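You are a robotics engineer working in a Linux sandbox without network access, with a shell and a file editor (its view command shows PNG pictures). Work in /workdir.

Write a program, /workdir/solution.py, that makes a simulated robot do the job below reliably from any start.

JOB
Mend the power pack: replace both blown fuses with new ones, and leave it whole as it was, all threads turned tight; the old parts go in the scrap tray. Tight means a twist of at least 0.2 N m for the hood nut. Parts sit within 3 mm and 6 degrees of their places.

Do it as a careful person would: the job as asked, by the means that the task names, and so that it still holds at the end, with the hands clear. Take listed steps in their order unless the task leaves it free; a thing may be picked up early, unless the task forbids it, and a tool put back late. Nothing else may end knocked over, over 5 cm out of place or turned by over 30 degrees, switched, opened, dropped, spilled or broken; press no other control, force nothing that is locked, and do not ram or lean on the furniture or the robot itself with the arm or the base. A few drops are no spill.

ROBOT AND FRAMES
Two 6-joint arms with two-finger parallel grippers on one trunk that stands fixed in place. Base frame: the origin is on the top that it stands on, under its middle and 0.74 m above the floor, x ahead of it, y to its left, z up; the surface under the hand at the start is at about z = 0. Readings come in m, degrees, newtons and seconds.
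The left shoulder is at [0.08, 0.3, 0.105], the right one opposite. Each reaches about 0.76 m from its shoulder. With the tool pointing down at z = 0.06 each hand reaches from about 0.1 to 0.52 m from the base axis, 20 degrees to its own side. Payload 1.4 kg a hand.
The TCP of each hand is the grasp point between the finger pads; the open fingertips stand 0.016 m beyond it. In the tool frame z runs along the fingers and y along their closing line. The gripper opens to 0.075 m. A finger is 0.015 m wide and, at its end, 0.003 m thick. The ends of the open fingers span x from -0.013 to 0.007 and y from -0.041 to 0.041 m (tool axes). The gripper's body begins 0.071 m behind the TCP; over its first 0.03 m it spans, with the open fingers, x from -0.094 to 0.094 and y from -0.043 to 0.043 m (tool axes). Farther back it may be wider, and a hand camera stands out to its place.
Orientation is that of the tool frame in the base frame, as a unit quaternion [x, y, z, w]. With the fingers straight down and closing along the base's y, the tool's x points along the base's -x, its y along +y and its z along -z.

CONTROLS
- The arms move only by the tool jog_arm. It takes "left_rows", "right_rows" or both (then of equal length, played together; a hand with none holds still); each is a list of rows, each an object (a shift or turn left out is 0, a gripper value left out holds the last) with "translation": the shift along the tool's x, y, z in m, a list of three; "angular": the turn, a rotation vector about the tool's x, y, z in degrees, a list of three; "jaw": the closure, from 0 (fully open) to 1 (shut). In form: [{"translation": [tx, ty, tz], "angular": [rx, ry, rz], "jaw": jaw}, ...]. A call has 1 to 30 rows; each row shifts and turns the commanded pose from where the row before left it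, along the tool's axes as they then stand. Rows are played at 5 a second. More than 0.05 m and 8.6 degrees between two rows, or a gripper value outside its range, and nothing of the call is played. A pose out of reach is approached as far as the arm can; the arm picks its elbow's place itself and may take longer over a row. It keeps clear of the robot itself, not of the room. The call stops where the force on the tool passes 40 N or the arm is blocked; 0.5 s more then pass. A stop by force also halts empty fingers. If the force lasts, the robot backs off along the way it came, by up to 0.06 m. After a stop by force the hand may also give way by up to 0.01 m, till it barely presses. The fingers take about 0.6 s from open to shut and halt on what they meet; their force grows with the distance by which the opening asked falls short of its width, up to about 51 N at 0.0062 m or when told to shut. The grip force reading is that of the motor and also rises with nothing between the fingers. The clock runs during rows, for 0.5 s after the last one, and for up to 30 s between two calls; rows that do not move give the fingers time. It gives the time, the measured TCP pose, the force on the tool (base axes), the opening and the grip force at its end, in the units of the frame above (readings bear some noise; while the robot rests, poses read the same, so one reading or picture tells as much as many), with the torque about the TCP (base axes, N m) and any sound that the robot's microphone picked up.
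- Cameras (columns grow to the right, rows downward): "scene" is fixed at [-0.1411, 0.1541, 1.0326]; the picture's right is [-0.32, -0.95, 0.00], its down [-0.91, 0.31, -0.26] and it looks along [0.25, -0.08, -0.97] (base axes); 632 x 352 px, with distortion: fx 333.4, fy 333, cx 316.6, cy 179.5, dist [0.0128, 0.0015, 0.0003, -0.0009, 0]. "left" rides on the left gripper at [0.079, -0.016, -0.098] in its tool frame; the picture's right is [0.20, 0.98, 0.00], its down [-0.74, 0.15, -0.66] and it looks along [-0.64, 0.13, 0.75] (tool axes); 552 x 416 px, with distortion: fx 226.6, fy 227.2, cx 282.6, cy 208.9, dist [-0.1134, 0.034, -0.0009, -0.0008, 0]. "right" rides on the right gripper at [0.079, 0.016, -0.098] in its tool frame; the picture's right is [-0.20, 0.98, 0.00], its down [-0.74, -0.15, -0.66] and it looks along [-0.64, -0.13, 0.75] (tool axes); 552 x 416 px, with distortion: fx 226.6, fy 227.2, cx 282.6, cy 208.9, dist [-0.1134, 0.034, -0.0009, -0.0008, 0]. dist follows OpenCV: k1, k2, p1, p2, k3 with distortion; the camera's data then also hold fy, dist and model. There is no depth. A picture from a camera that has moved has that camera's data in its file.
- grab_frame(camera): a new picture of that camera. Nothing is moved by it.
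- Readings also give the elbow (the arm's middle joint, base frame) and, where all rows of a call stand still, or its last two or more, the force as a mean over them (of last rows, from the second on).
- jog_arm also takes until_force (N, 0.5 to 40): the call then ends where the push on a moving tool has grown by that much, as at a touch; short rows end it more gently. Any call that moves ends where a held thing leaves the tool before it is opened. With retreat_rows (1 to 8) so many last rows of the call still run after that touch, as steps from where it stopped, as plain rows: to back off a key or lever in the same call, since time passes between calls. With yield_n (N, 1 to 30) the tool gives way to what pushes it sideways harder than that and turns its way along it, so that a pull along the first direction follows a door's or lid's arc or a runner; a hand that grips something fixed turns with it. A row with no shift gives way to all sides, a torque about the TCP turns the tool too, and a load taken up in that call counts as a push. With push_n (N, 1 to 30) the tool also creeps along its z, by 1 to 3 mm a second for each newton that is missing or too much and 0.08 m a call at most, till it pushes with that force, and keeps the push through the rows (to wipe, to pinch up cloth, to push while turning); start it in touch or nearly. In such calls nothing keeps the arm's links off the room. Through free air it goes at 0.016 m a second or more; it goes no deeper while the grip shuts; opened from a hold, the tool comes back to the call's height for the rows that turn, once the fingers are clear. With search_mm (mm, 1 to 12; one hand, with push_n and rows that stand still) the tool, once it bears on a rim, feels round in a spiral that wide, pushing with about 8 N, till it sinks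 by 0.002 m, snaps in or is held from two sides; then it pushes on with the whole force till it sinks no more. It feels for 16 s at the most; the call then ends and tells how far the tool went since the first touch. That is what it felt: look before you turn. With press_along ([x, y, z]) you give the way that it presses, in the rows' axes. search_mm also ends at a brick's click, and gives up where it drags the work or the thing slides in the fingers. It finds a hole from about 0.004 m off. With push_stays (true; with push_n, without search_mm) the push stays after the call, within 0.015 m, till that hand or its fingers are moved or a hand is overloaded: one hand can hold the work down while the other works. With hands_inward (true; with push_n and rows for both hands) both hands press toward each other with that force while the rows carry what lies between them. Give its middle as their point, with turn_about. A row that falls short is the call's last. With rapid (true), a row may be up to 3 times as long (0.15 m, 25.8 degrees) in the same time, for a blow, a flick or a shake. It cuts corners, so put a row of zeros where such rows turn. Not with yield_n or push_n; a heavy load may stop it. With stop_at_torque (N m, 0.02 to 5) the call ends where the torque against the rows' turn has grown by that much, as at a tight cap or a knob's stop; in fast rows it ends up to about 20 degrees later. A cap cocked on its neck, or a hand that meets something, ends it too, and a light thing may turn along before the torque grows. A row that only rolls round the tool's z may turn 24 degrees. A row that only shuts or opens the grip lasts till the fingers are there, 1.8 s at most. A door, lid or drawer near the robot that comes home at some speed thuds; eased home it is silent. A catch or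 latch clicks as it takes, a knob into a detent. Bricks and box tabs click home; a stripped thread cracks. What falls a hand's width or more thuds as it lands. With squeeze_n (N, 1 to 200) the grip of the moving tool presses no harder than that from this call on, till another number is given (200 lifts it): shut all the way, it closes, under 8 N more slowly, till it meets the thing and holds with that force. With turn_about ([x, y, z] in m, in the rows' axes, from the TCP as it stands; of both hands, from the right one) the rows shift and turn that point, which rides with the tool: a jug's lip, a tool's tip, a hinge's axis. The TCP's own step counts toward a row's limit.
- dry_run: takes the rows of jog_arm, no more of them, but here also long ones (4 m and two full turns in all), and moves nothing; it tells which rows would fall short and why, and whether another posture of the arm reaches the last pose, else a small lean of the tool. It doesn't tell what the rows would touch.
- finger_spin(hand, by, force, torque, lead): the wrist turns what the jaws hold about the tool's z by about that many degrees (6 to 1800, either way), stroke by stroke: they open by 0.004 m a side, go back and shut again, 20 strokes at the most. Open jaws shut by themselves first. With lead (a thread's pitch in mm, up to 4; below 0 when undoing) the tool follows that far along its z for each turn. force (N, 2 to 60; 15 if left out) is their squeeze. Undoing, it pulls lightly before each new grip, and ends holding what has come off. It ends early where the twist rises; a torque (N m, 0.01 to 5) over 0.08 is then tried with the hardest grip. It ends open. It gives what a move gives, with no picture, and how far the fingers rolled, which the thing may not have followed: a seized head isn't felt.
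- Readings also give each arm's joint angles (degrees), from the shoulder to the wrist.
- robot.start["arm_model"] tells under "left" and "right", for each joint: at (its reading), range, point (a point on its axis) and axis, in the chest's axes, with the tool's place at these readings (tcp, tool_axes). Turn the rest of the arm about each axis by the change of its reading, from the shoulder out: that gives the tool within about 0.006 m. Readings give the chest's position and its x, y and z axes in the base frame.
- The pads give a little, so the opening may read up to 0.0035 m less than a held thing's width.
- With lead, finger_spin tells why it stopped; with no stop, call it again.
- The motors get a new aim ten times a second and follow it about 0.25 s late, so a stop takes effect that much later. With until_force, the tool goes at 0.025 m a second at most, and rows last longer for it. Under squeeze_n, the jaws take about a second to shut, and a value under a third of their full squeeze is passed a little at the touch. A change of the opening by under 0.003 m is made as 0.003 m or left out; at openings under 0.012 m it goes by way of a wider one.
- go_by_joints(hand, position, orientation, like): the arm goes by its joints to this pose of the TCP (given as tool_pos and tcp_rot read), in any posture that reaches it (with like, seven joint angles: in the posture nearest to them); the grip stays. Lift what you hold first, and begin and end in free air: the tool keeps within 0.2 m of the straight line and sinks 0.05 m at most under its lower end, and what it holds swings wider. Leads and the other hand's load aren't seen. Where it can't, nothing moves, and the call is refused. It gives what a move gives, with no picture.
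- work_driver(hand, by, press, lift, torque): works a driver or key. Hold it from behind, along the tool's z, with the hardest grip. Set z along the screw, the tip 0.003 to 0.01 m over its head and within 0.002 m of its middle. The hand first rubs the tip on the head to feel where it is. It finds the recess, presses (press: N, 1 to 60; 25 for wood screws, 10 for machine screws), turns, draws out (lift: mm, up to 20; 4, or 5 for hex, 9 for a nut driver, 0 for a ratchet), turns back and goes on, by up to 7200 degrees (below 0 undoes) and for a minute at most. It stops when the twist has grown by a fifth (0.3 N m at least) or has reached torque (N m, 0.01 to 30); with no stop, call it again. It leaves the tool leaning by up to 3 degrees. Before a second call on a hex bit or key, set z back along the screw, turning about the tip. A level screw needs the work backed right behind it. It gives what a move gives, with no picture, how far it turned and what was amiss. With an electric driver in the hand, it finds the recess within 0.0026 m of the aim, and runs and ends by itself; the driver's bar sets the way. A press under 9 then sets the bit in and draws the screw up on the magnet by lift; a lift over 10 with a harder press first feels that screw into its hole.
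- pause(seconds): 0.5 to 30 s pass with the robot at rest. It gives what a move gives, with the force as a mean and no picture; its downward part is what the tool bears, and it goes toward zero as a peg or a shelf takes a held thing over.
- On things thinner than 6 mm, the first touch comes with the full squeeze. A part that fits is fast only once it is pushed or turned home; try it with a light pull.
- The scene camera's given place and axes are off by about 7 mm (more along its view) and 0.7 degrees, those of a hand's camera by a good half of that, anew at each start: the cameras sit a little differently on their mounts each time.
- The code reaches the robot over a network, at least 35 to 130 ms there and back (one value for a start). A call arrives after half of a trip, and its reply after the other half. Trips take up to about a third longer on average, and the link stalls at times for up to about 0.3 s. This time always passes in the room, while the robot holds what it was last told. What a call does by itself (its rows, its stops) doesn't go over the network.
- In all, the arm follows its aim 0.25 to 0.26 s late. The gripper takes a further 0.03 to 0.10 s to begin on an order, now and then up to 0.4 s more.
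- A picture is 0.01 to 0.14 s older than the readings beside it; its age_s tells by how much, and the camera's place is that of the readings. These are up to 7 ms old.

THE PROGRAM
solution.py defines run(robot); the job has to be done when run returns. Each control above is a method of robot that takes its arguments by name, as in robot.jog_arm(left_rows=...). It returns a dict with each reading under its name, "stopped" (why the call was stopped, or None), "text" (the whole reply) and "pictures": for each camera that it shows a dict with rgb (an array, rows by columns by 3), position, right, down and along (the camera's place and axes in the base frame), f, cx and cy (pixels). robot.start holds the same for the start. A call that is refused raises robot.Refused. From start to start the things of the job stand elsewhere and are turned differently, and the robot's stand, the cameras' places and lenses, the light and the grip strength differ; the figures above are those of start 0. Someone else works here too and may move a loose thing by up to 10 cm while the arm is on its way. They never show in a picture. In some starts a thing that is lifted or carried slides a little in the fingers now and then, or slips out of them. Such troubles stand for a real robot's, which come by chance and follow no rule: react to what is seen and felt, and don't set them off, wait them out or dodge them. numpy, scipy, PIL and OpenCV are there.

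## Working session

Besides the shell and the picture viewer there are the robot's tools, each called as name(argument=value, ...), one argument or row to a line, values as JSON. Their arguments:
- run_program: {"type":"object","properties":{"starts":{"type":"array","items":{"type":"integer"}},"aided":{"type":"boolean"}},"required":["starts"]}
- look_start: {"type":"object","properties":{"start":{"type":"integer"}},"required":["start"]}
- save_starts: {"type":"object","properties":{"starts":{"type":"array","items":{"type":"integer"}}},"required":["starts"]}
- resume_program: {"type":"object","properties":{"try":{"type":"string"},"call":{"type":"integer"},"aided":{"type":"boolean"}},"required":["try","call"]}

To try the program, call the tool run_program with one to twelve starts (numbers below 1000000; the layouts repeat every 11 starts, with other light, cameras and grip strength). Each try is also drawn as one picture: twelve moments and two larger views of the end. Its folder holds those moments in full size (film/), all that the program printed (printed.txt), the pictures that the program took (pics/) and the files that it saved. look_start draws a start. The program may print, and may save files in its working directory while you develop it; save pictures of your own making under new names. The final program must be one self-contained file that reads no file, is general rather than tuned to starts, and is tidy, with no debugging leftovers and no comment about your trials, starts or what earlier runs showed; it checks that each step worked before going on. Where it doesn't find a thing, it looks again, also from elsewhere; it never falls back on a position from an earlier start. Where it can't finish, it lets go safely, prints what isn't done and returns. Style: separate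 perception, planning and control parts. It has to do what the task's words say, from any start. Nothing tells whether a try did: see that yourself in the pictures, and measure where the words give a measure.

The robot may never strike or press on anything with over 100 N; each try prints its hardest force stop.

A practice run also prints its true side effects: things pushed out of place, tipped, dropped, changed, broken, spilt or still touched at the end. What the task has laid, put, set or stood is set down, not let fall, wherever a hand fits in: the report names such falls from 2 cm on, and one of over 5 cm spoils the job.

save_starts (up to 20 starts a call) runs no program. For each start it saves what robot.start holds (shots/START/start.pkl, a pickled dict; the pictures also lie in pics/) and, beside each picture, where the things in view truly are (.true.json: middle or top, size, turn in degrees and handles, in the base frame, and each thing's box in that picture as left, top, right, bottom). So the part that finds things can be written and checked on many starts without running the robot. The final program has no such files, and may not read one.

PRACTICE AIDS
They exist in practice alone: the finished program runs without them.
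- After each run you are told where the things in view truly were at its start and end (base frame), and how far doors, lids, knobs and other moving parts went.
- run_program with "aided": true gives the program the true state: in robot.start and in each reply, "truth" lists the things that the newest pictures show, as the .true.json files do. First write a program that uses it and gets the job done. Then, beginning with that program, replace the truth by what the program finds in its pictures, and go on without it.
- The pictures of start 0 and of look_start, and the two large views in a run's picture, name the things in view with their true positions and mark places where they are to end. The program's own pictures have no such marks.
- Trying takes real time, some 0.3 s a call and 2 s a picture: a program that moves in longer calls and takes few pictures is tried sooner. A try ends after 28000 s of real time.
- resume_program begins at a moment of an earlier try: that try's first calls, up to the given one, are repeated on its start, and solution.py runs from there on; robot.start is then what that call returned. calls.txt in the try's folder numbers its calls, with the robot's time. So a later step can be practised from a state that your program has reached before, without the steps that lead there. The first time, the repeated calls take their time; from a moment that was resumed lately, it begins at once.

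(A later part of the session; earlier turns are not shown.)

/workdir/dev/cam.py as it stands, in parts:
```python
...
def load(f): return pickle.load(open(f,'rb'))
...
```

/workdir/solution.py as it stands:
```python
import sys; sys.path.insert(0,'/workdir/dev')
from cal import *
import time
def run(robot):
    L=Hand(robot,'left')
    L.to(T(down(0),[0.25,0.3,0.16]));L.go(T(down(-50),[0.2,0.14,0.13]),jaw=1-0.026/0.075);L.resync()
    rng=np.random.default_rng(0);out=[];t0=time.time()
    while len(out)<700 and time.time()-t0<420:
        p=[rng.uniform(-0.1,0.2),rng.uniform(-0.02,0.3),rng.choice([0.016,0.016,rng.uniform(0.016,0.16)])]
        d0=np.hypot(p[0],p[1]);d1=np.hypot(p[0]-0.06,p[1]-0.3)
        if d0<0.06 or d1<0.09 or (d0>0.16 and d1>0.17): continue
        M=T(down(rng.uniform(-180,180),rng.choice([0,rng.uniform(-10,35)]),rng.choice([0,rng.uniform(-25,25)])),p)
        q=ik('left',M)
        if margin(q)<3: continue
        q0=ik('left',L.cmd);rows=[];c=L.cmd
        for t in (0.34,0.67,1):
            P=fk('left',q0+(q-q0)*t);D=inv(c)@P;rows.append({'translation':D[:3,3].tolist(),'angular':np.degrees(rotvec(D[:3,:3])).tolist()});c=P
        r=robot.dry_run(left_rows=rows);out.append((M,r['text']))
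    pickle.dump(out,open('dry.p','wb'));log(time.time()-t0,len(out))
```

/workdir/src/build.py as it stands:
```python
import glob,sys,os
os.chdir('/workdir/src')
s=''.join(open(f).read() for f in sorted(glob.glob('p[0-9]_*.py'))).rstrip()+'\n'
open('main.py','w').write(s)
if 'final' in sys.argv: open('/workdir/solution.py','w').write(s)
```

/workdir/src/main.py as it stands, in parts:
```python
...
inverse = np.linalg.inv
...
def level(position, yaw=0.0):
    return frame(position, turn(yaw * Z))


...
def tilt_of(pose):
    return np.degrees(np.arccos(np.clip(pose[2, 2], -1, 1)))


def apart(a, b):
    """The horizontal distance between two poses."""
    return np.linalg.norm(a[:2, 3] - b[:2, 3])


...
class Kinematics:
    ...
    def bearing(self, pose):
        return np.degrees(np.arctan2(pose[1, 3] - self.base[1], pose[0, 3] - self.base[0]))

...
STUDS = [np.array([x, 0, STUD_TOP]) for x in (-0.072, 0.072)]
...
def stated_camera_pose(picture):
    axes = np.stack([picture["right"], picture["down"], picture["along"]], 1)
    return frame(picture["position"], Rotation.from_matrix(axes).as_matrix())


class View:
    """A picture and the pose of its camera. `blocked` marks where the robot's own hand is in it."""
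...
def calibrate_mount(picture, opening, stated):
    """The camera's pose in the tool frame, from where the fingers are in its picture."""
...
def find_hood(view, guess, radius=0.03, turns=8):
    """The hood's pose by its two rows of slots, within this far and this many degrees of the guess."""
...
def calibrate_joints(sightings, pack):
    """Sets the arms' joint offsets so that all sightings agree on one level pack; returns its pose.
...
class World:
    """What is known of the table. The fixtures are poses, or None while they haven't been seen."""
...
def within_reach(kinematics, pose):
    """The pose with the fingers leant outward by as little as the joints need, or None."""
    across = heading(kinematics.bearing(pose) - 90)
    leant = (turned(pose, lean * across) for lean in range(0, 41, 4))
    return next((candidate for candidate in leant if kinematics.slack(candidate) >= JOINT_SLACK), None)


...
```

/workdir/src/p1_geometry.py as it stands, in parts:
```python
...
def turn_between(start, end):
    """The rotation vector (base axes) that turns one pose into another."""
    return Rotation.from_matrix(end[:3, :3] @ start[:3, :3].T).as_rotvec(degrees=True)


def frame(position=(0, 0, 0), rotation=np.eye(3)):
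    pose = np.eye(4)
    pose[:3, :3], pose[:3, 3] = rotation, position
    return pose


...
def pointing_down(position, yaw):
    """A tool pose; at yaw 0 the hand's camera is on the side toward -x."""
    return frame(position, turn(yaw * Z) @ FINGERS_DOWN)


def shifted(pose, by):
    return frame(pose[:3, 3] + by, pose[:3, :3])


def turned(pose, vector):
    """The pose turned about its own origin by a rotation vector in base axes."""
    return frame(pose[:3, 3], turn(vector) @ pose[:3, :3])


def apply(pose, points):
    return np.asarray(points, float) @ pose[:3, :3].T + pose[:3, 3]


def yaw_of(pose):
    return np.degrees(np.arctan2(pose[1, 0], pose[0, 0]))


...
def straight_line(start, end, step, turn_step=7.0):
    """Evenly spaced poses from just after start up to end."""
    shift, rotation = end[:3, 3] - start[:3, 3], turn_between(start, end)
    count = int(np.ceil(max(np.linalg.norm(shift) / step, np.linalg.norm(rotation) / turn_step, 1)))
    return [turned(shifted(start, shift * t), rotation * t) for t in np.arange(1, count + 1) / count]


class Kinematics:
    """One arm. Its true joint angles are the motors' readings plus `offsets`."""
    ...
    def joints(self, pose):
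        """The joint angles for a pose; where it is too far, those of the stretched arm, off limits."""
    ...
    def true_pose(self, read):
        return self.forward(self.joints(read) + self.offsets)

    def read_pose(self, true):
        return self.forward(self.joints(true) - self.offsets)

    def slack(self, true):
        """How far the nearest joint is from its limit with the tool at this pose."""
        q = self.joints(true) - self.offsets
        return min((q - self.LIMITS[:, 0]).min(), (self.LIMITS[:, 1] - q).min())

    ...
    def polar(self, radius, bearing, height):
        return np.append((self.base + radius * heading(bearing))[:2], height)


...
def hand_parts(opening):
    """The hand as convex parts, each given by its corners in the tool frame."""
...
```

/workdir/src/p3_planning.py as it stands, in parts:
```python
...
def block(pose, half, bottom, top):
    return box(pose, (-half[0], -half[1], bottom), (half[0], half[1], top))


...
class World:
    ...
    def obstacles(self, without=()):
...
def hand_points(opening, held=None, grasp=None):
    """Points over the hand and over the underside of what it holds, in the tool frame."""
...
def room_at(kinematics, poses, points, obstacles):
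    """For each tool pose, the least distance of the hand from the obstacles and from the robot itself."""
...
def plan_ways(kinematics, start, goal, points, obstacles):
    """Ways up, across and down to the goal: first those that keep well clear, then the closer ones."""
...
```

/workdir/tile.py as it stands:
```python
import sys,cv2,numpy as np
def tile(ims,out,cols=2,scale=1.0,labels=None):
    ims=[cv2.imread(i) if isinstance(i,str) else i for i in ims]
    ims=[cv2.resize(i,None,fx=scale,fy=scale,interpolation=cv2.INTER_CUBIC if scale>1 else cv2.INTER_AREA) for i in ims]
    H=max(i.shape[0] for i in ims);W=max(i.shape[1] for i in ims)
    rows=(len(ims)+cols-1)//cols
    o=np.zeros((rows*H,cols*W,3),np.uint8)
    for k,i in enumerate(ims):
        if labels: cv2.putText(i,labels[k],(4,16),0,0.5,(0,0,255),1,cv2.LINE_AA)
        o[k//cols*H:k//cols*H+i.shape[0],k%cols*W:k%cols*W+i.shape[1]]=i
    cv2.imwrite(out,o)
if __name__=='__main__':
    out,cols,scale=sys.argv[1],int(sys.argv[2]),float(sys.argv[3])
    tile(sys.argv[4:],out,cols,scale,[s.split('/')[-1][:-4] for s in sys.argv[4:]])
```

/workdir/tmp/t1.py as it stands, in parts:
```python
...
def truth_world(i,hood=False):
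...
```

```bash
cd /workdir; cat > src/p4_control.py <<'EOF'
# ======================================================================================
# Control: one arm, moved in true poses
# ======================================================================================

FULL_OPENING = 0.075
MOST_ROWS = 30


class Trouble(Exception):
    """A step has not worked out."""


class Arm:
    """`read` is the tool's pose as the motors tell it, and `aim` the pose that they are told to hold."""

    def __init__(self, robot, side):
        self.robot, self.side = robot, side
        self.kinematics = Kinematics(side)
        self.held = self.hold = None  # the thing in the fingers and its pose in the tool frame
        self.sounds = []
        self.take(robot.start)
        self.aim = self.read
        picture = robot.start["pictures"][side]
        self.mount = calibrate_mount(picture, self.opening, inverse(self.read) @ stated_camera_pose(picture))

    @property
    def pose(self):
        return self.kinematics.true_pose(self.read)

    def take(self, reply):
        self.read = frame(reply[f"{self.side}_tool_pos"], Rotation.from_quat(reply[f"{self.side}_tcp_rot"]).as_matrix())
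        self.opening = reply[f"{self.side}_grip_width"]
        self.sounds.append(str(reply.get("heard", "")))
        if self.held is not None:
            self.held.pose = self.pose @ self.hold

    def look(self):
        view = View(self.robot.grab_frame(camera=self.side)["pictures"][self.side], self.pose @ self.mount)
        view.block(apply(self.pose, corners) for corners in hand_parts(self.opening))
        return view

    def rows(self, aims):
        steps = (inverse(last) @ aim for last, aim in zip([self.aim] + aims, aims))
        return [{"translation": step[:3, 3].tolist(), "angular": turn_between(np.eye(4), step).tolist()} for step in steps]

    def play(self, aims, opening=None, **options):
        """Sends the motors through these aims. Returns whether that went to its end."""
        for first in range(0, len(aims), MOST_ROWS):
            part = aims[first:first + MOST_ROWS]
            rows = self.rows(part)
            if opening is not None:
                rows[0]["jaw"] = 1 - opening / FULL_OPENING
            reply = self.robot.jog_arm(**{f"{self.side}_rows": rows}, **options)
            self.take(reply)
            self.aim = self.read if reply["stopped"] else part[-1]
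            if self.held is not None and "left the tool" in str(reply["stopped"]):
                lost, self.held = self.held, None
                raise Trouble(f"the {lost.kind} slipped out of the fingers")
            if reply["stopped"]:
                return False
        return True

    def relax(self):
        """With nothing pressing on the tool, the aim can be no farther from it than the joints' friction allows."""
        shift = np.clip(self.aim[:3, 3] - self.read[:3, 3], -0.0015, 0.0015)
        self.aim = turned(shifted(self.read, shift), np.clip(turn_between(self.read, self.aim), -0.3, 0.3))

    def press(self, goal, step=0.004, turn_step=7.0, **options):
        """Aims along a straight line, whatever is in the way. Returns whether nothing stopped the move."""
        return self.play(straight_line(self.aim, self.kinematics.read_pose(goal), step, turn_step), **options)

    def move(self, goal, step=0.015, **options):
        """Goes along a straight line through free air."""
        if not self.press(goal, step, **options):
            raise Trouble(f"the {self.side} hand met something")
        self.relax()

    def settle(self, goal, tolerance=0.0007):
        """Corrects the aim till the tool has come to the goal."""
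        wanted = self.kinematics.read_pose(goal)
        for _ in range(5):
            self.relax()
            shift, rotation = wanted[:3, 3] - self.read[:3, 3], turn_between(self.read, wanted)
            if np.abs(shift * [1, 1, 0.6]).max() < tolerance and np.abs(rotation).max() < 0.5:
                break
            self.play(straight_line(self.aim, turned(shifted(self.aim, 0.8 * shift), 0.7 * rotation), 0.015))
        self.relax()

    def reaches(self, way):
        """Whether the robot can follow these poses without meeting itself."""
        aims = [self.kinematics.read_pose(pose) for pose in way[::-1][::len(way) // MOST_ROWS + 1][::-1]]
        return "fall short" not in self.robot.dry_run(**{f"{self.side}_rows": self.rows(aims)})["text"]

    def go(self, goal, world, opening=None):
        """Travels to the goal clear of all that is known. Returns whether there was a way."""
        points = hand_points(max(self.opening, opening or 0), self.held, self.hold)
        ways = plan_ways(self.kinematics, self.pose, goal, points, world.obstacles(without=[self.held]))
        way = next(filter(self.reaches, itertools.islice(ways, 6)), None)
        if way is None:
            return False
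        if not self.play([self.kinematics.read_pose(pose) for pose in way], opening):
            raise Trouble(f"the {self.side} hand was stopped on its way")
        self.relax()
        return True

    def touch(self, goal, beyond=0.007):
        """Comes down on what is expected at the goal and stays there lightly. Returns how far above it that is."""
        for _ in range(3):
            pressed = self.press(shifted(goal, -beyond * Z), until_force=6)
            if pressed or self.pose[2, 3] < goal[2, 3] + 0.002:
                break
        above = self.pose[2, 3] - goal[2, 3]
        self.play(straight_line(self.aim, self.read, 0.01))
        return above

    def grip(self, squeeze=200):
        """Shuts the fingers and returns how wide the thing between them reads."""
        self.play([self.aim], opening=0.0, squeeze_n=squeeze)
        self.relax()
        return self.opening

    def release(self, opening):
        self.held = None
        self.play([self.aim], opening=opening)
        self.relax()

    def twist(self):
        """How far the tool lags behind its aim about the vertical, which grows with the torque."""
        return turn_between(self.read, self.aim)[2]


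EOF
python3 - <<'EOF'
import pickle
s=pickle.load(open('/workdir/shots/3/start.pkl','rb'))
print({k:v for k,v in s['pictures']['left'].items() if k!='rgb'})
print([k for k in s])
print(s['left_tcp_rot'],s['left_tool_pos'])
EOF
grep -h "heard" runs/016_start6/log.txt | head -3; head -30 runs/026_start6/calls.txt | cut -c1-200; cat runs/026_start6/printed.txt | head
```

```text
{'position': array([0.3208, 0.2818, 0.2239]), 'right': array([-0.205 ,  0.9788,  0.0035]), 'down': array([0.7493, 0.1547, 0.6439]), 'along': array([ 0.6297,  0.1346, -0.7651]), 'f': 226.6, 'cx': 282.6, 'cy': 208.9, 'fy': 227.2, 'dist': array([-0.1134,  0.034 , -0.0009, -0.0008,  0.    ]), 'model': 'radial', 'age_s': 0.042}
['stopped', 'text', 't', 'left_tool_pos', 'left_tcp_rot', 'left_force', 'left_ft_torque', 'left_grip_width', 'left_grasp_force', 'left_joint angles', 'left_elbow', 'right_tool_pos', 'right_tcp_rot', 'right_force', 'right_ft_torque', 'right_grip_width', 'right_grasp_force', 'right_joint angles', 'right_elbow', 'chest position', 'chest axes', 'pictures', 'arm_model']
[-0.001, 1.0, -0.001, -0.01] [0.398, 0.2979, 0.1237]
[395.8]  l p [ 0.1146 -0.0281  0.1045] cmd-p [0.2 1.1 2.4] [-0.2  0.  -0.2] q [ 81.7  24.   80.2  76.7  89.4 -11.4] F [-0.6  1.  -1.4] T [-0.02, -0.02, -0.02] w 0.0086 51.0  ['heard: pop']
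[403.1] push l p [ 0.1144 -0.0279  0.0789] cmd-p [  1.    1.2 -21.4] [ 1.8 -0.   0.2] q [ 81.6  22.1  88.4  68.2  88.9 -11.4] F [-0.5 -1.1 10.8] T [0.12, 0.05, -0.07] w 0.0086 50.8  ['heard: snap']
[410.1]  l p [ 0.1139 -0.0263  0.103 ] cmd-p [ 1.4 -1.   2.5] [-0.8  0.1 -0. ] q [ 81.8  24.1  80.6  76.8  89.4 -11.2] F [ 0.5  0.  -1.5] T [-0.02, 0.0, 0.01] w 0.0088 50.7  ['heard: pop']
1 2.4 s jog_arm
2 5.3 s jog_arm
3 5.4 s grab_frame
4 7.6 s jog_arm
5 9.2 s jog_arm
6 11.3 s jog_arm
7 14.1 s jog_arm
8 14.2 s grab_frame
9 17.3 s jog_arm
10 18.9 s jog_arm
11 18.9 s grab_frame
12 21.9 s jog_arm
13 22.0 s grab_frame
14 23.8 s jog_arm
15 23.9 s grab_frame
16 29.0 s jog_arm
17 29.1 s grab_frame
18 30.9 s jog_arm
19 31.0 s grab_frame
20 32.3 s jog_arm
21 32.4 s grab_frame
22 34.2 s jog_arm
23 34.3 s grab_frame
24 37.0 s jog_arm
25 37.0 s grab_frame
```

```bash
cd /workdir; python3 src/build.py; cat > tmp/t4.py <<'EOF'
from t1 import *
K={s:Kinematics(s) for s in ('left','right')}
k=K['left']
pts=hand_points(0.075)
for b,r,spin in [(-15,0.2,0),(30,0.21,0),(70,0.21,0),(70,0.21,70),(75,0.2,90),(105,0.18,-65),(110,0.18,-90),(120,0.18,-90),(120,0.18,90),(100,0.18,0),(110,0.17,0),(130,0.17,0),(140,0.17,0)]:
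    P=pointing_down(k.polar(r,-b,0.16),-(b+spin))
    print(b,r,spin,P[:3,3],k.joints(P).round(0),round(k.slack(P)),[round(room_at(k,[P],pts,truth_world(i).obstacles())[0]*1e3) for i in range(11)])
for i in range(11):
    w=truth_world(i); print(i,'tray',w.tray[:2,3],round(yaw_of(w.tray)),'rest',w.rest[:2,3],round(yaw_of(w.rest)),'leaf',w.leaflet[:2,3],round(yaw_of(w.leaflet)))
EOF
cd tmp; python3 t4.py
```

```text
-15 0.2 0 [0.253 0.352 0.16 ] [-15.  -6. 102.  84.  90.  -0.] 4 [56, 56, 56, 56, 56, 56, 56, 56, 56, 56, 56]
30 0.21 0 [0.242 0.195 0.16 ] [ 30.  -4. 100.  83.  90.  -0.] 5 [61, 61, 61, 61, 61, 61, 61, 61, 61, 61, 61]
70 0.21 0 [0.132 0.103 0.16 ] [ 70.  -4. 100.  83.  90.   0.] 5 [61, 61, 61, 61, 61, 61, 61, 61, 61, 61, 61]
70 0.21 70 [0.132 0.103 0.16 ] [ 80.  -9. 105.  84.  90. -60.] 4 [70, 70, 70, 70, 70, 70, 70, 70, 70, 70, 70]
75 0.2 90 [0.112 0.107 0.16 ] [ 87. -14. 109.  85.  90. -78.] 3 [55, 55, 55, 55, 55, 55, 55, 55, 55, 55, 55]
105 0.18 -65 [0.013 0.126 0.16 ] [ 94. -15. 109.  85.  90.  54.] 3 [49, 49, 49, 49, 49, 49, 49, 49, 49, 49, 49]
110 0.18 -90 [-0.002  0.131  0.16 ] [ 96. -18. 112.  86.  90.  76.] 2 [51, 51, 51, 51, 51, 51, 51, 51, 51, 51, 51]
120 0.18 -90 [-0.03   0.144  0.16 ] [106. -18. 112.  86.  90.  76.] 2 [19, 19, 19, 19, 19, 19, 19, 19, 19, 19, 19]
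120 0.18 90 [-0.03   0.144  0.16 ] [134. -18. 112.  86.  90. -76.] 2 [58, 58, 58, 58, 58, 58, 58, 58, 58, 58, 58]
100 0.18 0 [0.029 0.123 0.16 ] [100. -10. 106.  84.  90.  -0.] 4 [15, 15, 15, 15, 15, 15, 15, 15, 15, 15, 15]
110 0.17 0 [0.002 0.14  0.16 ] [110. -12. 107.  85.  90.  -0.] 3 [-10, -10, -10, -10, -10, -10, -10, -10, -10, -10, -10]
130 0.17 0 [-0.049  0.17   0.16 ] [130. -12. 107.  85.  90.   0.] 3 [30, 30, 30, 30, 30, 30, 30, 30, 30, 30, 30]
140 0.17 0 [-0.07   0.191  0.16 ] [140. -12. 107.  85.  90.  -0.] 3 [42, 42, 42, 42, 42, 42, 42, 42, 42, 42, 42]
0 tray [0.19  0.155] -90 rest [0.065 0.145] -90 leaf [0.338 0.012] -107
1 tray [0.19  0.155] -90 rest [0.025 0.108] -120 leaf [ 0.307 -0.156] -105
2 tray [0.19  0.155] -90 rest [0.065 0.145] -90 leaf [ 0.355 -0.099] -89
3 tray [0.19  0.155] -90 rest [0.065 0.145] -90 leaf [ 0.353 -0.098] -85
4 tray [0.19  0.155] -90 rest [0.065 0.145] -90 leaf [ 0.316 -0.043] -98
5 tray [0.19  0.155] -90 rest [0.065 0.145] -90 leaf [ 0.34  -0.085] -75
6 tray [0.19  0.155] -90 rest [0.065 0.145] -90 leaf [ 0.361 -0.042] -76
7 tray [0.19  0.155] -90 rest [0.056 0.157] -88 leaf [ 0.333 -0.148] -81
8 tray [0.19  0.155] -90 rest [0.065 0.145] -90 leaf [ 0.331 -0.037] -89
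9 tray [0.19  0.155] -90 rest [0.063 0.155] -86 leaf [ 0.32  -0.154] -85
10 tray [0.19  0.155] -90 rest [-0.006  0.159] -104 leaf [ 0.279 -0.035] -93
```

```bash
cd /workdir; df -h . | tail -1; du -sh runs; ls -la runs/026_start6/pics | head -20; cat runs/026_start6/pics/$(ls runs/026_start6/pics | grep json | head -1); ls runs/019_start6/pics | head; ls runs/019_start6/film; free -g; nproc
```

```text
/dev/vda        252G  2.0G   80G   3% /
425M	runs
total 4028
drwxr-xr-x 2 agent agent   4096 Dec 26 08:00 .
drwxr-xr-x 4 agent agent   4096 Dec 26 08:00 ..
-rw-r--r-- 1 agent agent    277 Jan  1  1970 000_left.json
-rw-r--r-- 1 agent agent 270863 Jan  1  1970 000_left.png
-rw-r--r-- 1 agent agent    277 Jan  1  1970 000_right.json
-rw-r--r-- 1 agent agent 288651 Jan  1  1970 000_right.png
-rw-r--r-- 1 agent agent    277 Jan  1  1970 000_scene.json
-rw-r--r-- 1 agent agent 293272 Jan  1  1970 000_scene.png
-rw-r--r-- 1 agent agent    279 Jan  1  1970 004_left.json
-rw-r--r-- 1 agent agent 326011 Jan  1  1970 004_left.png
-rw-r--r-- 1 agent agent    277 Jan  1  1970 010_right.json
-rw-r--r-- 1 agent agent 314050 Jan  1  1970 010_right.png
-rw-r--r-- 1 agent agent    277 Jan  1  1970 014_right.json
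-rw-r--r-- 1 agent agent 319243 Jan  1  1970 014_right.png
-rw-r--r-- 1 agent agent    276 Jan  1  1970 016_right.json
-rw-r--r-- 1 agent agent 319960 Jan  1  1970 016_right.png
-rw-r--r-- 1 agent agent    276 Jan  1  1970 019_right.json
-rw-r--r-- 1 agent agent 319464 Jan  1  1970 019_right.png
-rw-r--r-- 1 agent agent    275 Jan  1  1970 022_right.json
{"position": [0.3203, 0.2816, 0.2143], "right": [-0.2033, 0.9791, 0.0013], "down": [0.7548, 0.1559, 0.6373], "along": [0.6237, 0.1305, -0.7707], "f": 226.6, "cx": 282.6, "cy": 208.9, "fy": 227.2, "dist": [-0.1134, 0.034, -0.0009, -0.0008, 0], "model": "radial", "age_s": 0.043}374_right.json
374_right.png
376_right.json
376_right.png
378_right.json
378_right.png
380_right.json
380_right.png
383_right.json
383_right.png
00_391s.png
01_391s.png
02_413s.png
03_413s.png
04_413s.png
05_435s.png
06_435s.png
07_459s.png
08_459s.png
09_459s.png
10_462s.png
11_462s.png
               total        used        free      shared  buff/cache   available
Mem:               3           0           3           0           0           3
Swap:              0           0           0
2
```

```bash
cd /workdir; cat > src/dev_wrap.py <<'EOF'


# ---------------------------------------------------------------- development wrapper
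import os, pickle, time, traceback
np.set_printoptions(precision=4, suppress=True, linewidth=200)
CALLS = [0]
TRUTH = [None]


def log(*a):
    with open("log.txt", "a") as f:
        print(*a, file=f)


def P(pose):
    if pose is None:
        return "None"
    return "(%.1f %.1f %.1f | yaw %.1f tilt %.1f)" % (*(pose[:3, 3] * 1e3), yaw_of(pose), min(tilt_of(pose), 180 - tilt_of(pose)))


class Proxy:
    def __init__(self, robot):
        self._r = robot
        self.start, self.Refused = robot.start, robot.Refused
        TRUTH[0] = robot.start.get("truth")

    def __getattr__(self, name):
        def call(**kw):
            r = getattr(self._r, name)(**kw)
            CALLS[0] += 1
            self.last = r
            if r.get("truth") is not None:
                TRUTH[0] = r["truth"]
            if name == "dry_run" and "fall short" in r["text"]:
                log("   dry:", r["text"][:200])
            return r
        return call


_play, _look = Arm.play, Arm.look


def play(self, aims, opening=None, **options):
    import sys
    names, f = [], sys._getframe(1)
    while f is not None and len(names) < 4:
        if not f.f_code.co_name.startswith(("<", "wrapped")):
            names.append(f.f_code.co_name)
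        f = f.f_back
    try:
        return _play(self, aims, opening, **options)
    finally:
        r, s = self.robot.last, self.side
        log(f"#{CALLS[0]} [{r['t']:.1f}] {s[0]} {'<'.join(names)} n={len(aims)}", P(self.pose), "lag", ((aims[-1][:3, 3] - self.read[:3, 3]) * 1e3).round(1),
            turn_between(self.read, aims[-1]).round(1), "F", r[s + "_force"], "Tz", r[s + "_ft_torque"][2], "w", self.opening,
            r["stopped"] or "", r.get("heard", ""))


def look(self):
    import sys
    view = _look(self)
    r = self.robot.last
    tag = sys._getframe(1).f_code.co_name
    view.truth, view.name = r.get("truth"), f"{CALLS[0]:03d}_{self.side[0]}_{tag}"
    pickle.dump({"pic": r["pictures"][self.side], "truth": r.get("truth"), "side": self.side, "read": self.read, "mount": self.mount,
                 "offsets": self.kinematics.offsets.copy(), "opening": self.opening, "pose": self.pose,
                 "held": None if self.held is None else self.held.kind, "hold": self.hold}, open(view.name + ".pkl", "wb"))
    log("   look", view.name)
    return view


Arm.play, Arm.look = play, look


def traced(owner, name, show=lambda out: out):
    inner = owner[name] if isinstance(owner, dict) else getattr(owner, name)

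    def wrapped(*a, **k):
        t = time.process_time()
        out = inner(*a, **k)
        log(f"   {name} ->", show(out), "%.2fs" % (time.process_time() - t))
        return out
    if isinstance(owner, dict):
        owner[name] = wrapped
    else:
        setattr(owner, name, wrapped)


for _n in ("find_hood", "find_board", "calibrate_joints"):
    traced(globals(), _n, P)
EOF
cat > src/build.py <<'EOF'
import glob,sys,os
os.chdir('/workdir/src')
s=''.join(open(f).read() for f in sorted(glob.glob('p[0-9]_*.py'))).rstrip()+'\n'
open('main.py','w').write(s)
if 'final' in sys.argv: open('/workdir/solution.py','w').write(s)
elif len(sys.argv)>1: open('/workdir/solution.py','w').write(s+open('dev_wrap.py').read()+'\n'+open(sys.argv[1]).read())
EOF
cat > src/x_survey.py <<'EOF'
def run(robot):
    robot = Proxy(robot)
    arms = [Arm(robot, s) for s in ("left", "right")]
    world = World()
    def station(arm, b, r, spin):
        k = arm.kinematics
        return within_reach(k, pointing_down(k.polar(r, -k.sign * b, 0.16), -k.sign * (b + spin)))
    for arm in arms:
        arm.move(station(arm, 0, 0.2, 0), step=0.02)
    pack = level((0.135, -0.06, 0), -90)
    sightings = []
    for arm in arms:
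        k = arm.kinematics
        for b, r, spin in [(-15, 0.2, 0), (30, 0.21, 0), (70, 0.21, 0), (105, 0.18, -65), (118, 0.18, 90), (70, 0.21, 90)]:
            log("go", arm.go(station(arm, b, r, spin), world))
            arm.look()
        world.pack = pack
        stud = min((pack @ frame(s) for s in STUDS), key=lambda s: apart(s, frame(k.base)))
        for share, spin, z in [(1, 0, 0.16), (0.5, 65, 0.155), (0.5, -65, 0.155)]:
            at = frame(np.append(pack[:2, 3] + share * (stud[:2, 3] - pack[:2, 3]), z))
            log("go", arm.go(within_reach(k, pointing_down(at[:3, 3], k.bearing(at) + spin)), world))
            hood = find_hood(arm.look(), pack)
            if hood is not None:
                sightings.append((k, arm.read, inverse(hood) @ arm.pose))
        arm.go(station(arm, -15, 0.2, 0), world)
    pack = calibrate_joints(sightings, pack)
    for k, read, on in sightings:
        log(k.sign, P(k.true_pose(read) @ inverse(on)))
    log([a.kinematics.offsets for a in arms])
    pickle.dump((pack, {a.side: a.kinematics.offsets for a in arms}), open("calib.p", "wb"))
EOF
python3 src/build.py x_survey.py
```

```text
(no output)
```

run_program(
  starts=[1,10],
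  aided=true,
)

```text
start 1: the program ran to its end; ended at 68 s after 60 calls; force stops 0; side effects: none; picture: runs/028_start1/film.png
truly, at the start (base frame, m): power pack hood middle [0.135, -0.06, 0.082], turned -90.0 degrees; new fuse middle [0.013, 0.094, 0.015], turned 46.0 degrees; new fuse middle [0.114, 0.076, 0.005], turned -61.0 degrees; hood nut middle [0.135, 0.012, 0.097], turned -90.0 degrees; hood nut middle [0.135, -0.132, 0.097], turned -90.0 degrees; scrap tray top [0.19, 0.155, 0.004], turned -90.0 degrees; scrap tray middle [0.19, 0.155, 0.011], turned -90.0 degrees; nail brush middle [0.46, 0.62, 0.137], turned -10.0 degrees; power pack leaflet middle [0.4, -0.181, 0.133], turned -105.0 degrees; safety goggles middle [0.3, 0.66, 0.157], turned -75.0 degrees; cross screwdriver middle [0.62, 0.64, 0.135], turned -70.0 degrees; power pack chassis middle [0.135, -0.06, 0.051], turned -90.0 degrees; fuse rest middle [0.025, 0.108, 0.011], turned -120.0 degrees
truly, at the end (base frame, m): power pack hood middle [0.135, -0.06, 0.082], turned -90.0 degrees; new fuse middle [0.013, 0.094, 0.015], turned 46.0 degrees; new fuse middle [0.114, 0.076, 0.005], turned -61.0 degrees; hood nut middle [0.135, 0.012, 0.097], turned -90.0 degrees; hood nut middle [0.135, -0.132, 0.097], turned -90.0 degrees; scrap tray top [0.19, 0.155, 0.004], turned -90.0 degrees; power pack leaflet middle [0.4, -0.181, 0.133], turned -105.0 degrees; scrap tray middle [0.19, 0.155, 0.011], turned -90.0 degrees; safety goggles middle [0.3, 0.66, 0.157], turned -75.0 degrees; nail brush middle [0.46, 0.62, 0.137], turned -10.0 degrees; power pack chassis middle [0.135, -0.06, 0.051], turned -90.0 degrees; fuse rest middle [0.025, 0.108, 0.011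], turned -120.0 degrees

start 10: the program ran to its end; ended at 65 s after 60 calls; force stops 0; side effects: none; picture: runs/028_start10/film.png
truly, at the start (base frame, m): power pack hood middle [0.135, -0.06, 0.082], turned -90.0 degrees; new fuse middle [0.09, 0.081, 0.005], turned 167.0 degrees; new fuse middle [-0.034, 0.08, 0.005], turned -161.0 degrees; hood nut middle [0.135, 0.012, 0.097], turned -90.0 degrees; hood nut middle [0.135, -0.132, 0.097], turned -90.0 degrees; scrap tray top [0.19, 0.155, 0.004], turned -90.0 degrees; power pack leaflet middle [0.375, -0.04, 0.133], turned -93.0 degrees; scrap tray middle [0.19, 0.155, 0.011], turned -90.0 degrees; nail brush middle [0.46, 0.62, 0.137], turned -10.0 degrees; power pack chassis middle [0.135, -0.06, 0.051], turned -90.0 degrees; safety goggles middle [0.3, 0.66, 0.157], turned -75.0 degrees; cross screwdriver middle [0.62, 0.64, 0.135], turned -70.0 degrees; fuse rest middle [-0.006, 0.159, 0.011], turned -104.0 degrees
truly, at the end (base frame, m): power pack hood middle [0.135, -0.06, 0.082], turned -90.0 degrees; new fuse middle [0.09, 0.081, 0.005], turned 167.0 degrees; new fuse middle [-0.034, 0.08, 0.005], turned -161.0 degrees; hood nut middle [0.135, 0.012, 0.097], turned -90.0 degrees; hood nut middle [0.135, -0.132, 0.097], turned -90.0 degrees; scrap tray top [0.183, 0.159, 0.004], turned -94.0 degrees; scrap tray middle [0.183, 0.159, 0.011], turned -94.0 degrees; power pack leaflet middle [0.331, 0.099, 0.133], turned -101.0 degrees; safety goggles middle [0.3, 0.66, 0.157], turned -75.0 degrees; nail brush middle [0.46, 0.62, 0.137], turned -10.0 degrees; power pack chassis middle [0.135, -0.06, 0.051], turned -90.0 degrees; fuse rest middle [-0.006, 0.159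, 0.011], turned -104.0 degrees
```

View /workdir/runs/028_start10/film.png

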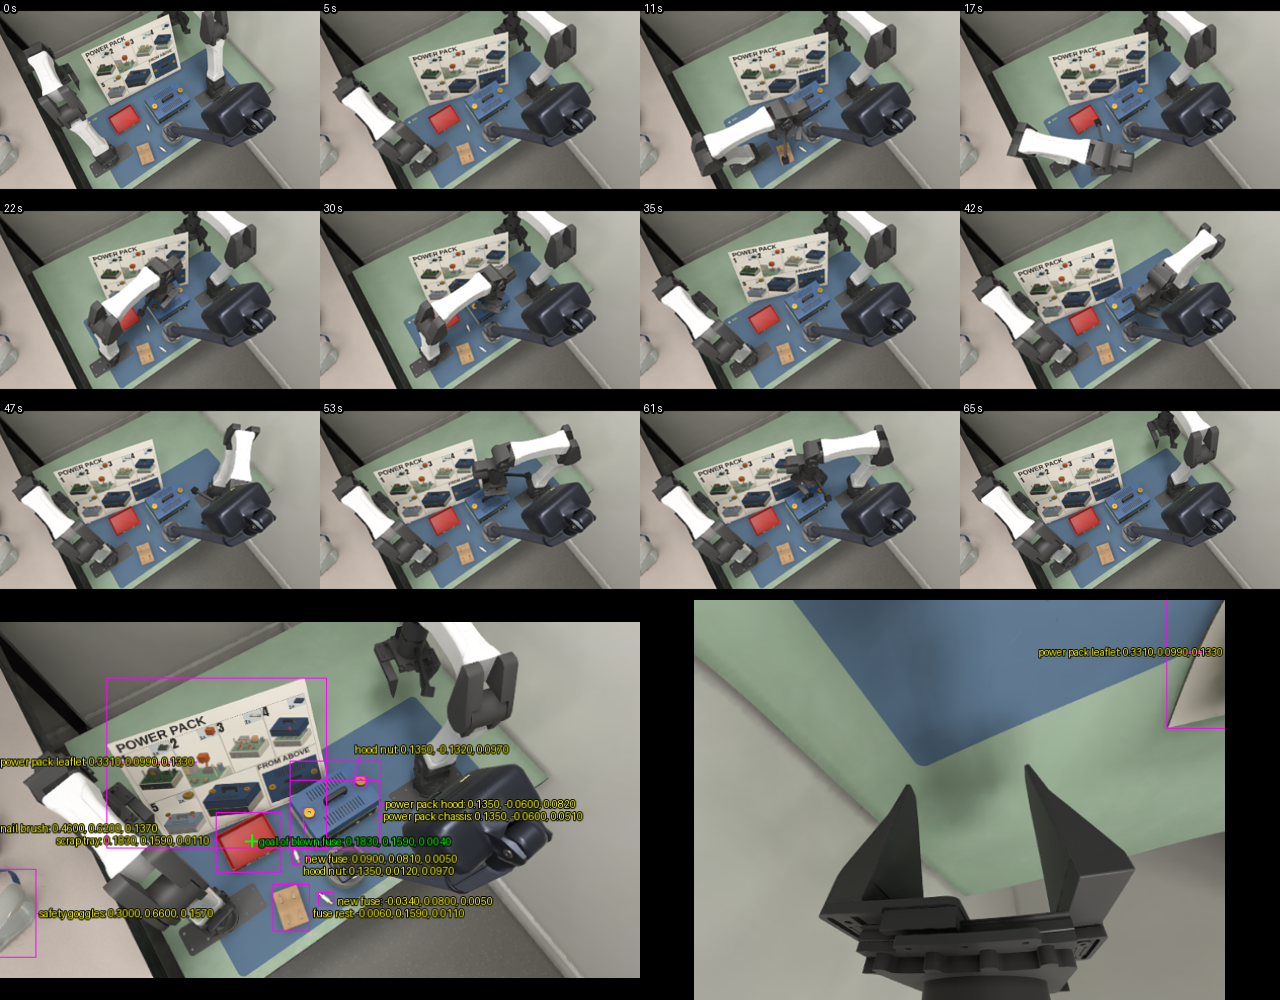

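```bash
cd /workdir; cat runs/028_start10/log.txt | cut -c1-190; python3 - <<'EOF'
import pickle,glob
for f in sorted(glob.glob('/workdir/runs/028_start10/*.pkl')):
    d=pickle.load(open(f,'rb'))
    print(f[-14:],[(t['name'][-7:],t['centre'],t['yaw']) for t in d['truth'] if 'centre' in t and ('leaf' in t['name'] or 'tray' in t['name'])])
EOF
```

```text
#1 [2.3] l press<move<run<_run_code n=8 (260.1 299.5 160.3 | yaw 180.0 tilt 0.1) lag [-0.1  0.5 -0.3] [ 0.  -0.1  0. ] F [2.9, -0.6, 1.5] Tz -0.01 w 0.0749  
#2 [4.3] r press<move<run<_run_code n=7 (266.9 -300.6 158.0 | yaw 179.7 tilt 1.4) lag [-6.9  0.6  2. ] [-0.1  1.4  0.3] F [3.6, 0.5, 2.2] Tz -0.1 w 0.0749  
#4 [5.4] l go<run<_run_code<_run_module_as_main n=2 (252.6 351.3 159.9 | yaw -165.1 tilt 0.3) lag [0.6 0.5 0.1] [-0.2 -0.1  0.1] F [-3.4, -1.7, -2.0] Tz -0.04 w 0.0749  
go True
   look 005_l_run
#7 [7.3] l go<run<_run_code<_run_module_as_main n=6 (242.4 195.7 160.4 | yaw 150.0 tilt 0.2) lag [-0.5 -0.7 -0.4] [ 0.1 -0.1  0. ] F [-0.5, -0.1, 0.7] Tz -0.04 w 0.0749  
go True
   look 008_l_run
#10 [9.2] l go<run<_run_code<_run_module_as_main n=6 (132.8 102.6 161.1 | yaw 110.2 tilt 0.2) lag [-1.   0.1 -1.1] [ 0.2 -0.1 -0.2] F [0.4, -0.4, 0.9] Tz -0.03 w 0.0749  
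go True
   look 011_l_run
#13 [10.8] l go<run<_run_code<_run_module_as_main n=5 (14.3 126.9 161.3 | yaw 140.1 tilt 3.8) lag [-0.9 -0.8 -1.3] [-0.2  0.2 -0.1] F [0.7, -1.6, 2.3] Tz -0.04 w 0.0749  
go True
   look 014_l_run
#16 [16.6] l go<run<_run_code<_run_module_as_main n=25 (-24.7 142.2 160.1 | yaw -27.9 tilt 4.0) lag [ 0.2 -1.1 -0.1] [-0.  -0.1 -0.1] F [0.7, 0.4, 0.2] Tz 0.02 w 0.0749  
go True
   look 017_l_run
#19 [18.8] l go<run<_run_code<_run_module_as_main n=8 (132.6 103.6 159.8 | yaw 20.1 tilt 3.9) lag [-0.8 -0.9  0.2] [-0.2  0.1 -0.1] F [-0.6, 1.5, -1.1] Tz -0.01 w 0.0749  
go True
   look 020_l_run
#22 [21.9] l go<run<_run_code<_run_module_as_main n=11 (133.4 12.6 161.1 | yaw 104.3 tilt 4.1) lag [ 1.6 -0.6 -1.1] [ 0.1 -0.   0.3] F [0.1, 4.6, -2.6] Tz -0.06 w 0.0749  
go True
   look 023_l_run
   find_hood -> (127.8 -64.2 2.9 | yaw -90.6 tilt 2.0) 0.68s
#25 [25.1] l go<run<_run_code<_run_module_as_main n=9 (134.8 -23.8 155.4 | yaw 168.0 tilt 4.2) lag [ 0.2 -0.2 -0.4] [0.1 0.3 0.1] F [-0.6, -0.5, 1.2] Tz -0.06 w 0.0749  
go True
   look 026_l_run
   find_hood -> (128.4 -64.9 4.1 | yaw -90.6 tilt 2.3) 0.64s
#28 [29.8] l go<run<_run_code<_run_module_as_main n=17 (134.7 -23.4 155.5 | yaw 38.5 tilt 3.9) lag [ 0.3 -0.6 -0.5] [-0.  -0.2 -0.5] F [-0.4, -0.1, -1.6] Tz 0.06 w 0.0749  
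go True
   look 029_l_run
   find_hood -> (126.9 -64.9 2.3 | yaw -90.9 tilt 2.2) 0.63s
#31 [35.3] l go<run<_run_code<_run_module_as_main n=21 (256.2 351.2 161.5 | yaw -165.4 tilt 0.3) lag [-3.   0.6 -1.5] [-0.2 -0.3  0.4] F [3.3, 0.7, 3.1] Tz 0.07 w 0.0749  
#33 [36.3] r go<run<_run_code<_run_module_as_main n=2 (249.5 -353.1 160.1 | yaw 164.8 tilt 0.9) lag [ 3.7  1.3 -0.1] [ 0.1 -0.9  0.2] F [0.3, 0.4, 1.1] Tz 0.02 w 0.0749  
go True
   look 034_r_run
#36 [38.2] r go<run<_run_code<_run_module_as_main n=6 (238.1 -195.6 160.3 | yaw -150.0 tilt 0.3) lag [ 3.8  0.6 -0.3] [-0.2 -0.2 -0. ] F [0.0, -0.7, -1.6] Tz 0.07 w 0.0749  
go True
   look 037_r_run
#39 [40.0] r go<run<_run_code<_run_module_as_main n=6 (130.8 -103.5 161.7 | yaw -109.9 tilt 0.5) lag [ 1.   0.8 -1.7] [-0.1 -0.5 -0. ] F [1.1, 0.1, 1.2] Tz 0.0 w 0.0749  
go True
   look 040_r_run
#42 [41.7] r go<run<_run_code<_run_module_as_main n=5 (13.6 -127.0 160.9 | yaw -139.9 tilt 4.1) lag [-0.2  0.9 -0.9] [-0.1 -0.3 -0.1] F [1.0, 2.2, 1.4] Tz 0.03 w 0.0749  
go True
   look 043_r_run
#45 [47.5] r go<run<_run_code<_run_module_as_main n=25 (-24.7 -141.5 160.9 | yaw 27.7 tilt 4.0) lag [ 0.2  0.4 -0.9] [ 0.1 -0.2  0.3] F [0.5, -2.0, -2.2] Tz -0.01 w 0.0749  
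go True
   look 046_r_run
#48 [49.8] r go<run<_run_code<_run_module_as_main n=8 (131.4 -102.3 160.6 | yaw -20.2 tilt 3.8) lag [ 0.4 -0.4 -0.6] [ 0.2 -0.   0.2] F [-0.8, -1.8, -0.5] Tz -0.07 w 0.0749  
go True
   look 049_r_run
#51 [53.0] r go<run<_run_code<_run_module_as_main n=13 (133.4 -132.4 160.7 | yaw -113.9 tilt 3.9) lag [ 1.6  0.4 -0.7] [ 0.  -0.3 -0.1] F [-0.8, 0.3, 0.1] Tz 0.03 w 0.0749  
go True
   look 052_r_run
   find_hood -> (136.2 -65.7 1.1 | yaw -90.3 tilt 1.1) 0.71s
#54 [56.2] r go<run<_run_code<_run_module_as_main n=9 (134.5 -96.4 157.2 | yaw -45.5 tilt 0.4) lag [ 0.5  0.4 -2.2] [-0.2 -0.3  0.4] F [0.6, -1.2, 0.2] Tz -0.03 w 0.0749  
go True
   look 055_r_run
   find_hood -> (137.1 -65.6 1.9 | yaw -89.7 tilt 1.1) 0.69s
#57 [61.0] r go<run<_run_code<_run_module_as_main n=17 (134.1 -95.2 156.2 | yaw -175.2 tilt 0.4) lag [ 0.9 -0.8 -1.2] [-0.2 -0.4 -0. ] F [-0.2, -1.2, -0.9] Tz 0.03 w 0.0749  
go True
   look 058_r_run
   find_hood -> (134.8 -65.2 1.8 | yaw -90.1 tilt 1.4) 0.64s
#60 [64.5] r go<run<_run_code<_run_module_as_main n=11 (251.8 -351.2 159.8 | yaw 165.1 tilt 0.3) lag [ 1.4 -0.6  0.2] [ 0.3 -0.  -0.1] F [1.2, -0.1, 0.2] Tz -0.08 w 0.0749  
   calibrate_joints -> (139.5 -59.1 0.0 | yaw -89.5 tilt 0.0) 0.11s
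1 (139.7 -58.5 -0.4 | yaw -89.4 tilt 0.1)
1 (139.4 -59.1 -0.3 | yaw -89.4 tilt 0.2)
1 (138.9 -60.0 0.8 | yaw -89.7 tilt 0.1)
-1 (139.9 -59.4 -0.2 | yaw -89.8 tilt 0.0)
-1 (139.2 -58.2 0.9 | yaw -89.1 tilt 0.3)
-1 (138.8 -59.5 -0.6 | yaw -89.6 tilt 0.3)
[array([-0.1253,  0.4179, -0.0185,  0.3439,  2.0573,  0.9658]), array([ 1.0704,  0.4935, -0.0565, -1.1385,  0.9503,  0.5466])]
/005_l_run.pkl [('ap tray', [0.19, 0.155, 0.011], -90.0), ('leaflet', [0.305, -0.043, 0.146], -107.0)]
/008_l_run.pkl [('ap tray', [0.19, 0.155, 0.011], -90.0), ('leaflet', [0.305, -0.043, 0.146], -107.0)]
/011_l_run.pkl [('ap tray', [0.19, 0.155, 0.011], -90.0), ('leaflet', [0.305, -0.043, 0.146], -107.0)]
/014_l_run.pkl [('ap tray', [0.19, 0.155, 0.011], -90.0), ('leaflet', [0.305, -0.043, 0.146], -107.0)]
/017_l_run.pkl [('ap tray', [0.19, 0.155, 0.011], -90.0), ('leaflet', [0.305, -0.043, 0.146], -107.0)]
/020_l_run.pkl [('ap tray', [0.19, 0.155, 0.011], -90.0), ('leaflet', [0.305, -0.043, 0.146], -107.0)]
/023_l_run.pkl [('leaflet', [0.305, -0.043, 0.146], -107.0), ('ap tray', [0.19, 0.155, 0.011], -90.0)]
/026_l_run.pkl [('leaflet', [0.305, -0.043, 0.146], -107.0), ('ap tray', [0.19, 0.155, 0.011], -90.0)]
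/029_l_run.pkl [('leaflet', [0.305, -0.043, 0.146], -107.0), ('ap tray', [0.19, 0.155, 0.011], -90.0)]
/034_r_run.pkl [('ap tray', [0.19, 0.155, 0.011], -90.0), ('leaflet', [0.334, -0.052, 0.133], -109.0)]
/037_r_run.pkl [('ap tray', [0.183, 0.159, 0.011], -94.0), ('leaflet', [0.331, 0.099, 0.133], -101.0)]
/040_r_run.pkl [('ap tray', [0.183, 0.159, 0.011], -94.0), ('leaflet', [0.331, 0.099, 0.133], -101.0)]
/043_r_run.pkl [('ap tray', [0.183, 0.159, 0.011], -94.0), ('leaflet', [0.331, 0.099, 0.133], -101.0)]
/046_r_run.pkl [('ap tray', [0.183, 0.159, 0.011], -94.0), ('leaflet', [0.331, 0.099, 0.133], -101.0)]
/049_r_run.pkl [('ap tray', [0.183, 0.159, 0.011], -94.0), ('leaflet', [0.331, 0.099, 0.133], -101.0)]
/052_r_run.pkl [('ap tray', [0.183, 0.159, 0.011], -94.0), ('leaflet', [0.331, 0.099, 0.133], -101.0)]
/055_r_run.pkl [('ap tray', [0.183, 0.159, 0.011], -94.0), ('leaflet', [0.331, 0.099, 0.133], -101.0)]
/058_r_run.pkl [('ap tray', [0.183, 0.159, 0.011], -94.0), ('leaflet', [0.331, 0.099, 0.133], -101.0)]
```

```bash
cd /workdir; cat > tmp/t5.py <<'EOF'
from t1 import *
import pickle
K={s:Kinematics(s) for s in ('left','right')}
for i in range(51):
    s=pickle.load(open(f'/workdir/shots/{i}/start.pkl','rb'))
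    w=truth_world(i%11);w2=World(leaflet=w.leaflet)
    out=[]
    for side in K:
        read=frame(s[side+'_tool_pos'],Rotation.from_quat(s[side+'_tcp_rot']).as_matrix())
        out+=[read[:3,3],round(room_at(K[side],[read],hand_points(0.075),w2.obstacles()[2:])[0]*1e3),apply(inverse(w.leaflet),read[:3,3])]
    if i<22: print(i,*out)
EOF
cd tmp; python3 t5.py; cd ..; python3 - <<'EOF'
import cv2,sys
sys.path.insert(0,'/workdir')
from tile import tile
ims=[cv2.imread(f'/workdir/shots/{i}/pics/000_{c}.png') for i in (1,10,9) for c in ('scene','right')]
ims=[cv2.resize(i,(600,int(600*i.shape[0]/i.shape[1]))) for i in ims]
ims=[cv2.copyMakeBorder(i,0,452-i.shape[0],0,0,cv2.BORDER_CONSTANT) for i in ims]
tile(ims,'/workdir/tmp/a.png',2,1.0,['1','1','10','10','9','9'])
EOF
```

```text
0 [0.397 0.297 0.115] 58 [-0.29  -0.027  0.115] [ 0.398 -0.299  0.122] -12 [0.28  0.148 0.122]
1 [0.398 0.297 0.12 ] 99 [-0.461 -0.03   0.12 ] [ 0.237 -0.461  0.126] 34 [0.313 0.011 0.126]
2 [0.398 0.297 0.119] 100 [-0.395  0.05   0.119] [ 0.306 -0.297  0.126] 60 [ 0.198 -0.052  0.126]
3 [0.398 0.298 0.124] 98 [-0.391  0.079  0.124] [ 0.307 -0.297  0.125] 67 [ 0.194 -0.064  0.125]
4 [0.397 0.297 0.114] 89 [-0.348  0.033  0.114] [ 0.379 -0.408  0.12 ] 73 [0.353 0.114 0.12 ]
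5 [0.398 0.297 0.116] 64 [-0.354  0.155  0.116] [ 0.308 -0.298  0.13 ] 78 [ 0.197 -0.086  0.13 ]
6 [0.396 0.297 0.114] 32 [-0.321  0.117  0.114] [ 0.398 -0.297  0.12 ] 29 [ 0.256 -0.025  0.12 ]
7 [0.398 0.297 0.116] 102 [-0.43   0.134  0.116] [ 0.307 -0.297  0.125] 52 [ 0.143 -0.049  0.125]
8 [0.398 0.297 0.118] 63 [-0.332  0.072  0.118] [ 0.307 -0.297  0.125] 41 [ 0.26  -0.028  0.125]
9 [0.398 0.297 0.119] 100 [-0.443  0.117  0.119] [ 0.306 -0.297  0.126] 36 [ 0.141 -0.027  0.126]
10 [0.398 0.297 0.124] 68 [-0.338  0.101  0.124] [ 0.396 -0.298  0.129] -15 [0.257 0.13  0.129]
11 [0.397 0.297 0.113] 57 [-0.289 -0.027  0.113] [ 0.398 -0.3    0.12 ] -12 [0.281 0.148 0.12 ]
12 [0.397 0.297 0.119] 100 [-0.461 -0.03   0.12 ] [ 0.237 -0.461  0.126] 34 [0.313 0.011 0.126]
13 [0.398 0.297 0.117] 101 [-0.395  0.05   0.117] [ 0.306 -0.297  0.126] 60 [ 0.198 -0.052  0.126]
14 [0.398 0.297 0.124] 98 [-0.391  0.078  0.124] [ 0.307 -0.297  0.125] 67 [ 0.194 -0.064  0.125]
15 [0.397 0.297 0.114] 89 [-0.347  0.033  0.114] [ 0.379 -0.408  0.12 ] 73 [0.353 0.114 0.12 ]
16 [0.398 0.297 0.116] 63 [-0.354  0.155  0.116] [ 0.308 -0.298  0.13 ] 78 [ 0.197 -0.086  0.13 ]
17 [0.397 0.297 0.114] 32 [-0.321  0.117  0.114] [ 0.399 -0.297  0.12 ] 29 [ 0.256 -0.025  0.12 ]
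18 [0.399 0.297 0.116] 102 [-0.43   0.134  0.116] [ 0.307 -0.297  0.125] 53 [ 0.144 -0.049  0.125]
19 [0.398 0.297 0.118] 63 [-0.332  0.072  0.118] [ 0.307 -0.297  0.125] 41 [ 0.26  -0.029  0.125]
20 [0.399 0.297 0.119] 100 [-0.443  0.117  0.119] [ 0.306 -0.297  0.126] 36 [ 0.141 -0.027  0.126]
21 [0.397 0.297 0.124] 67 [-0.338  0.101  0.124] [ 0.398 -0.299  0.131] -15 [0.257 0.133 0.131]
```

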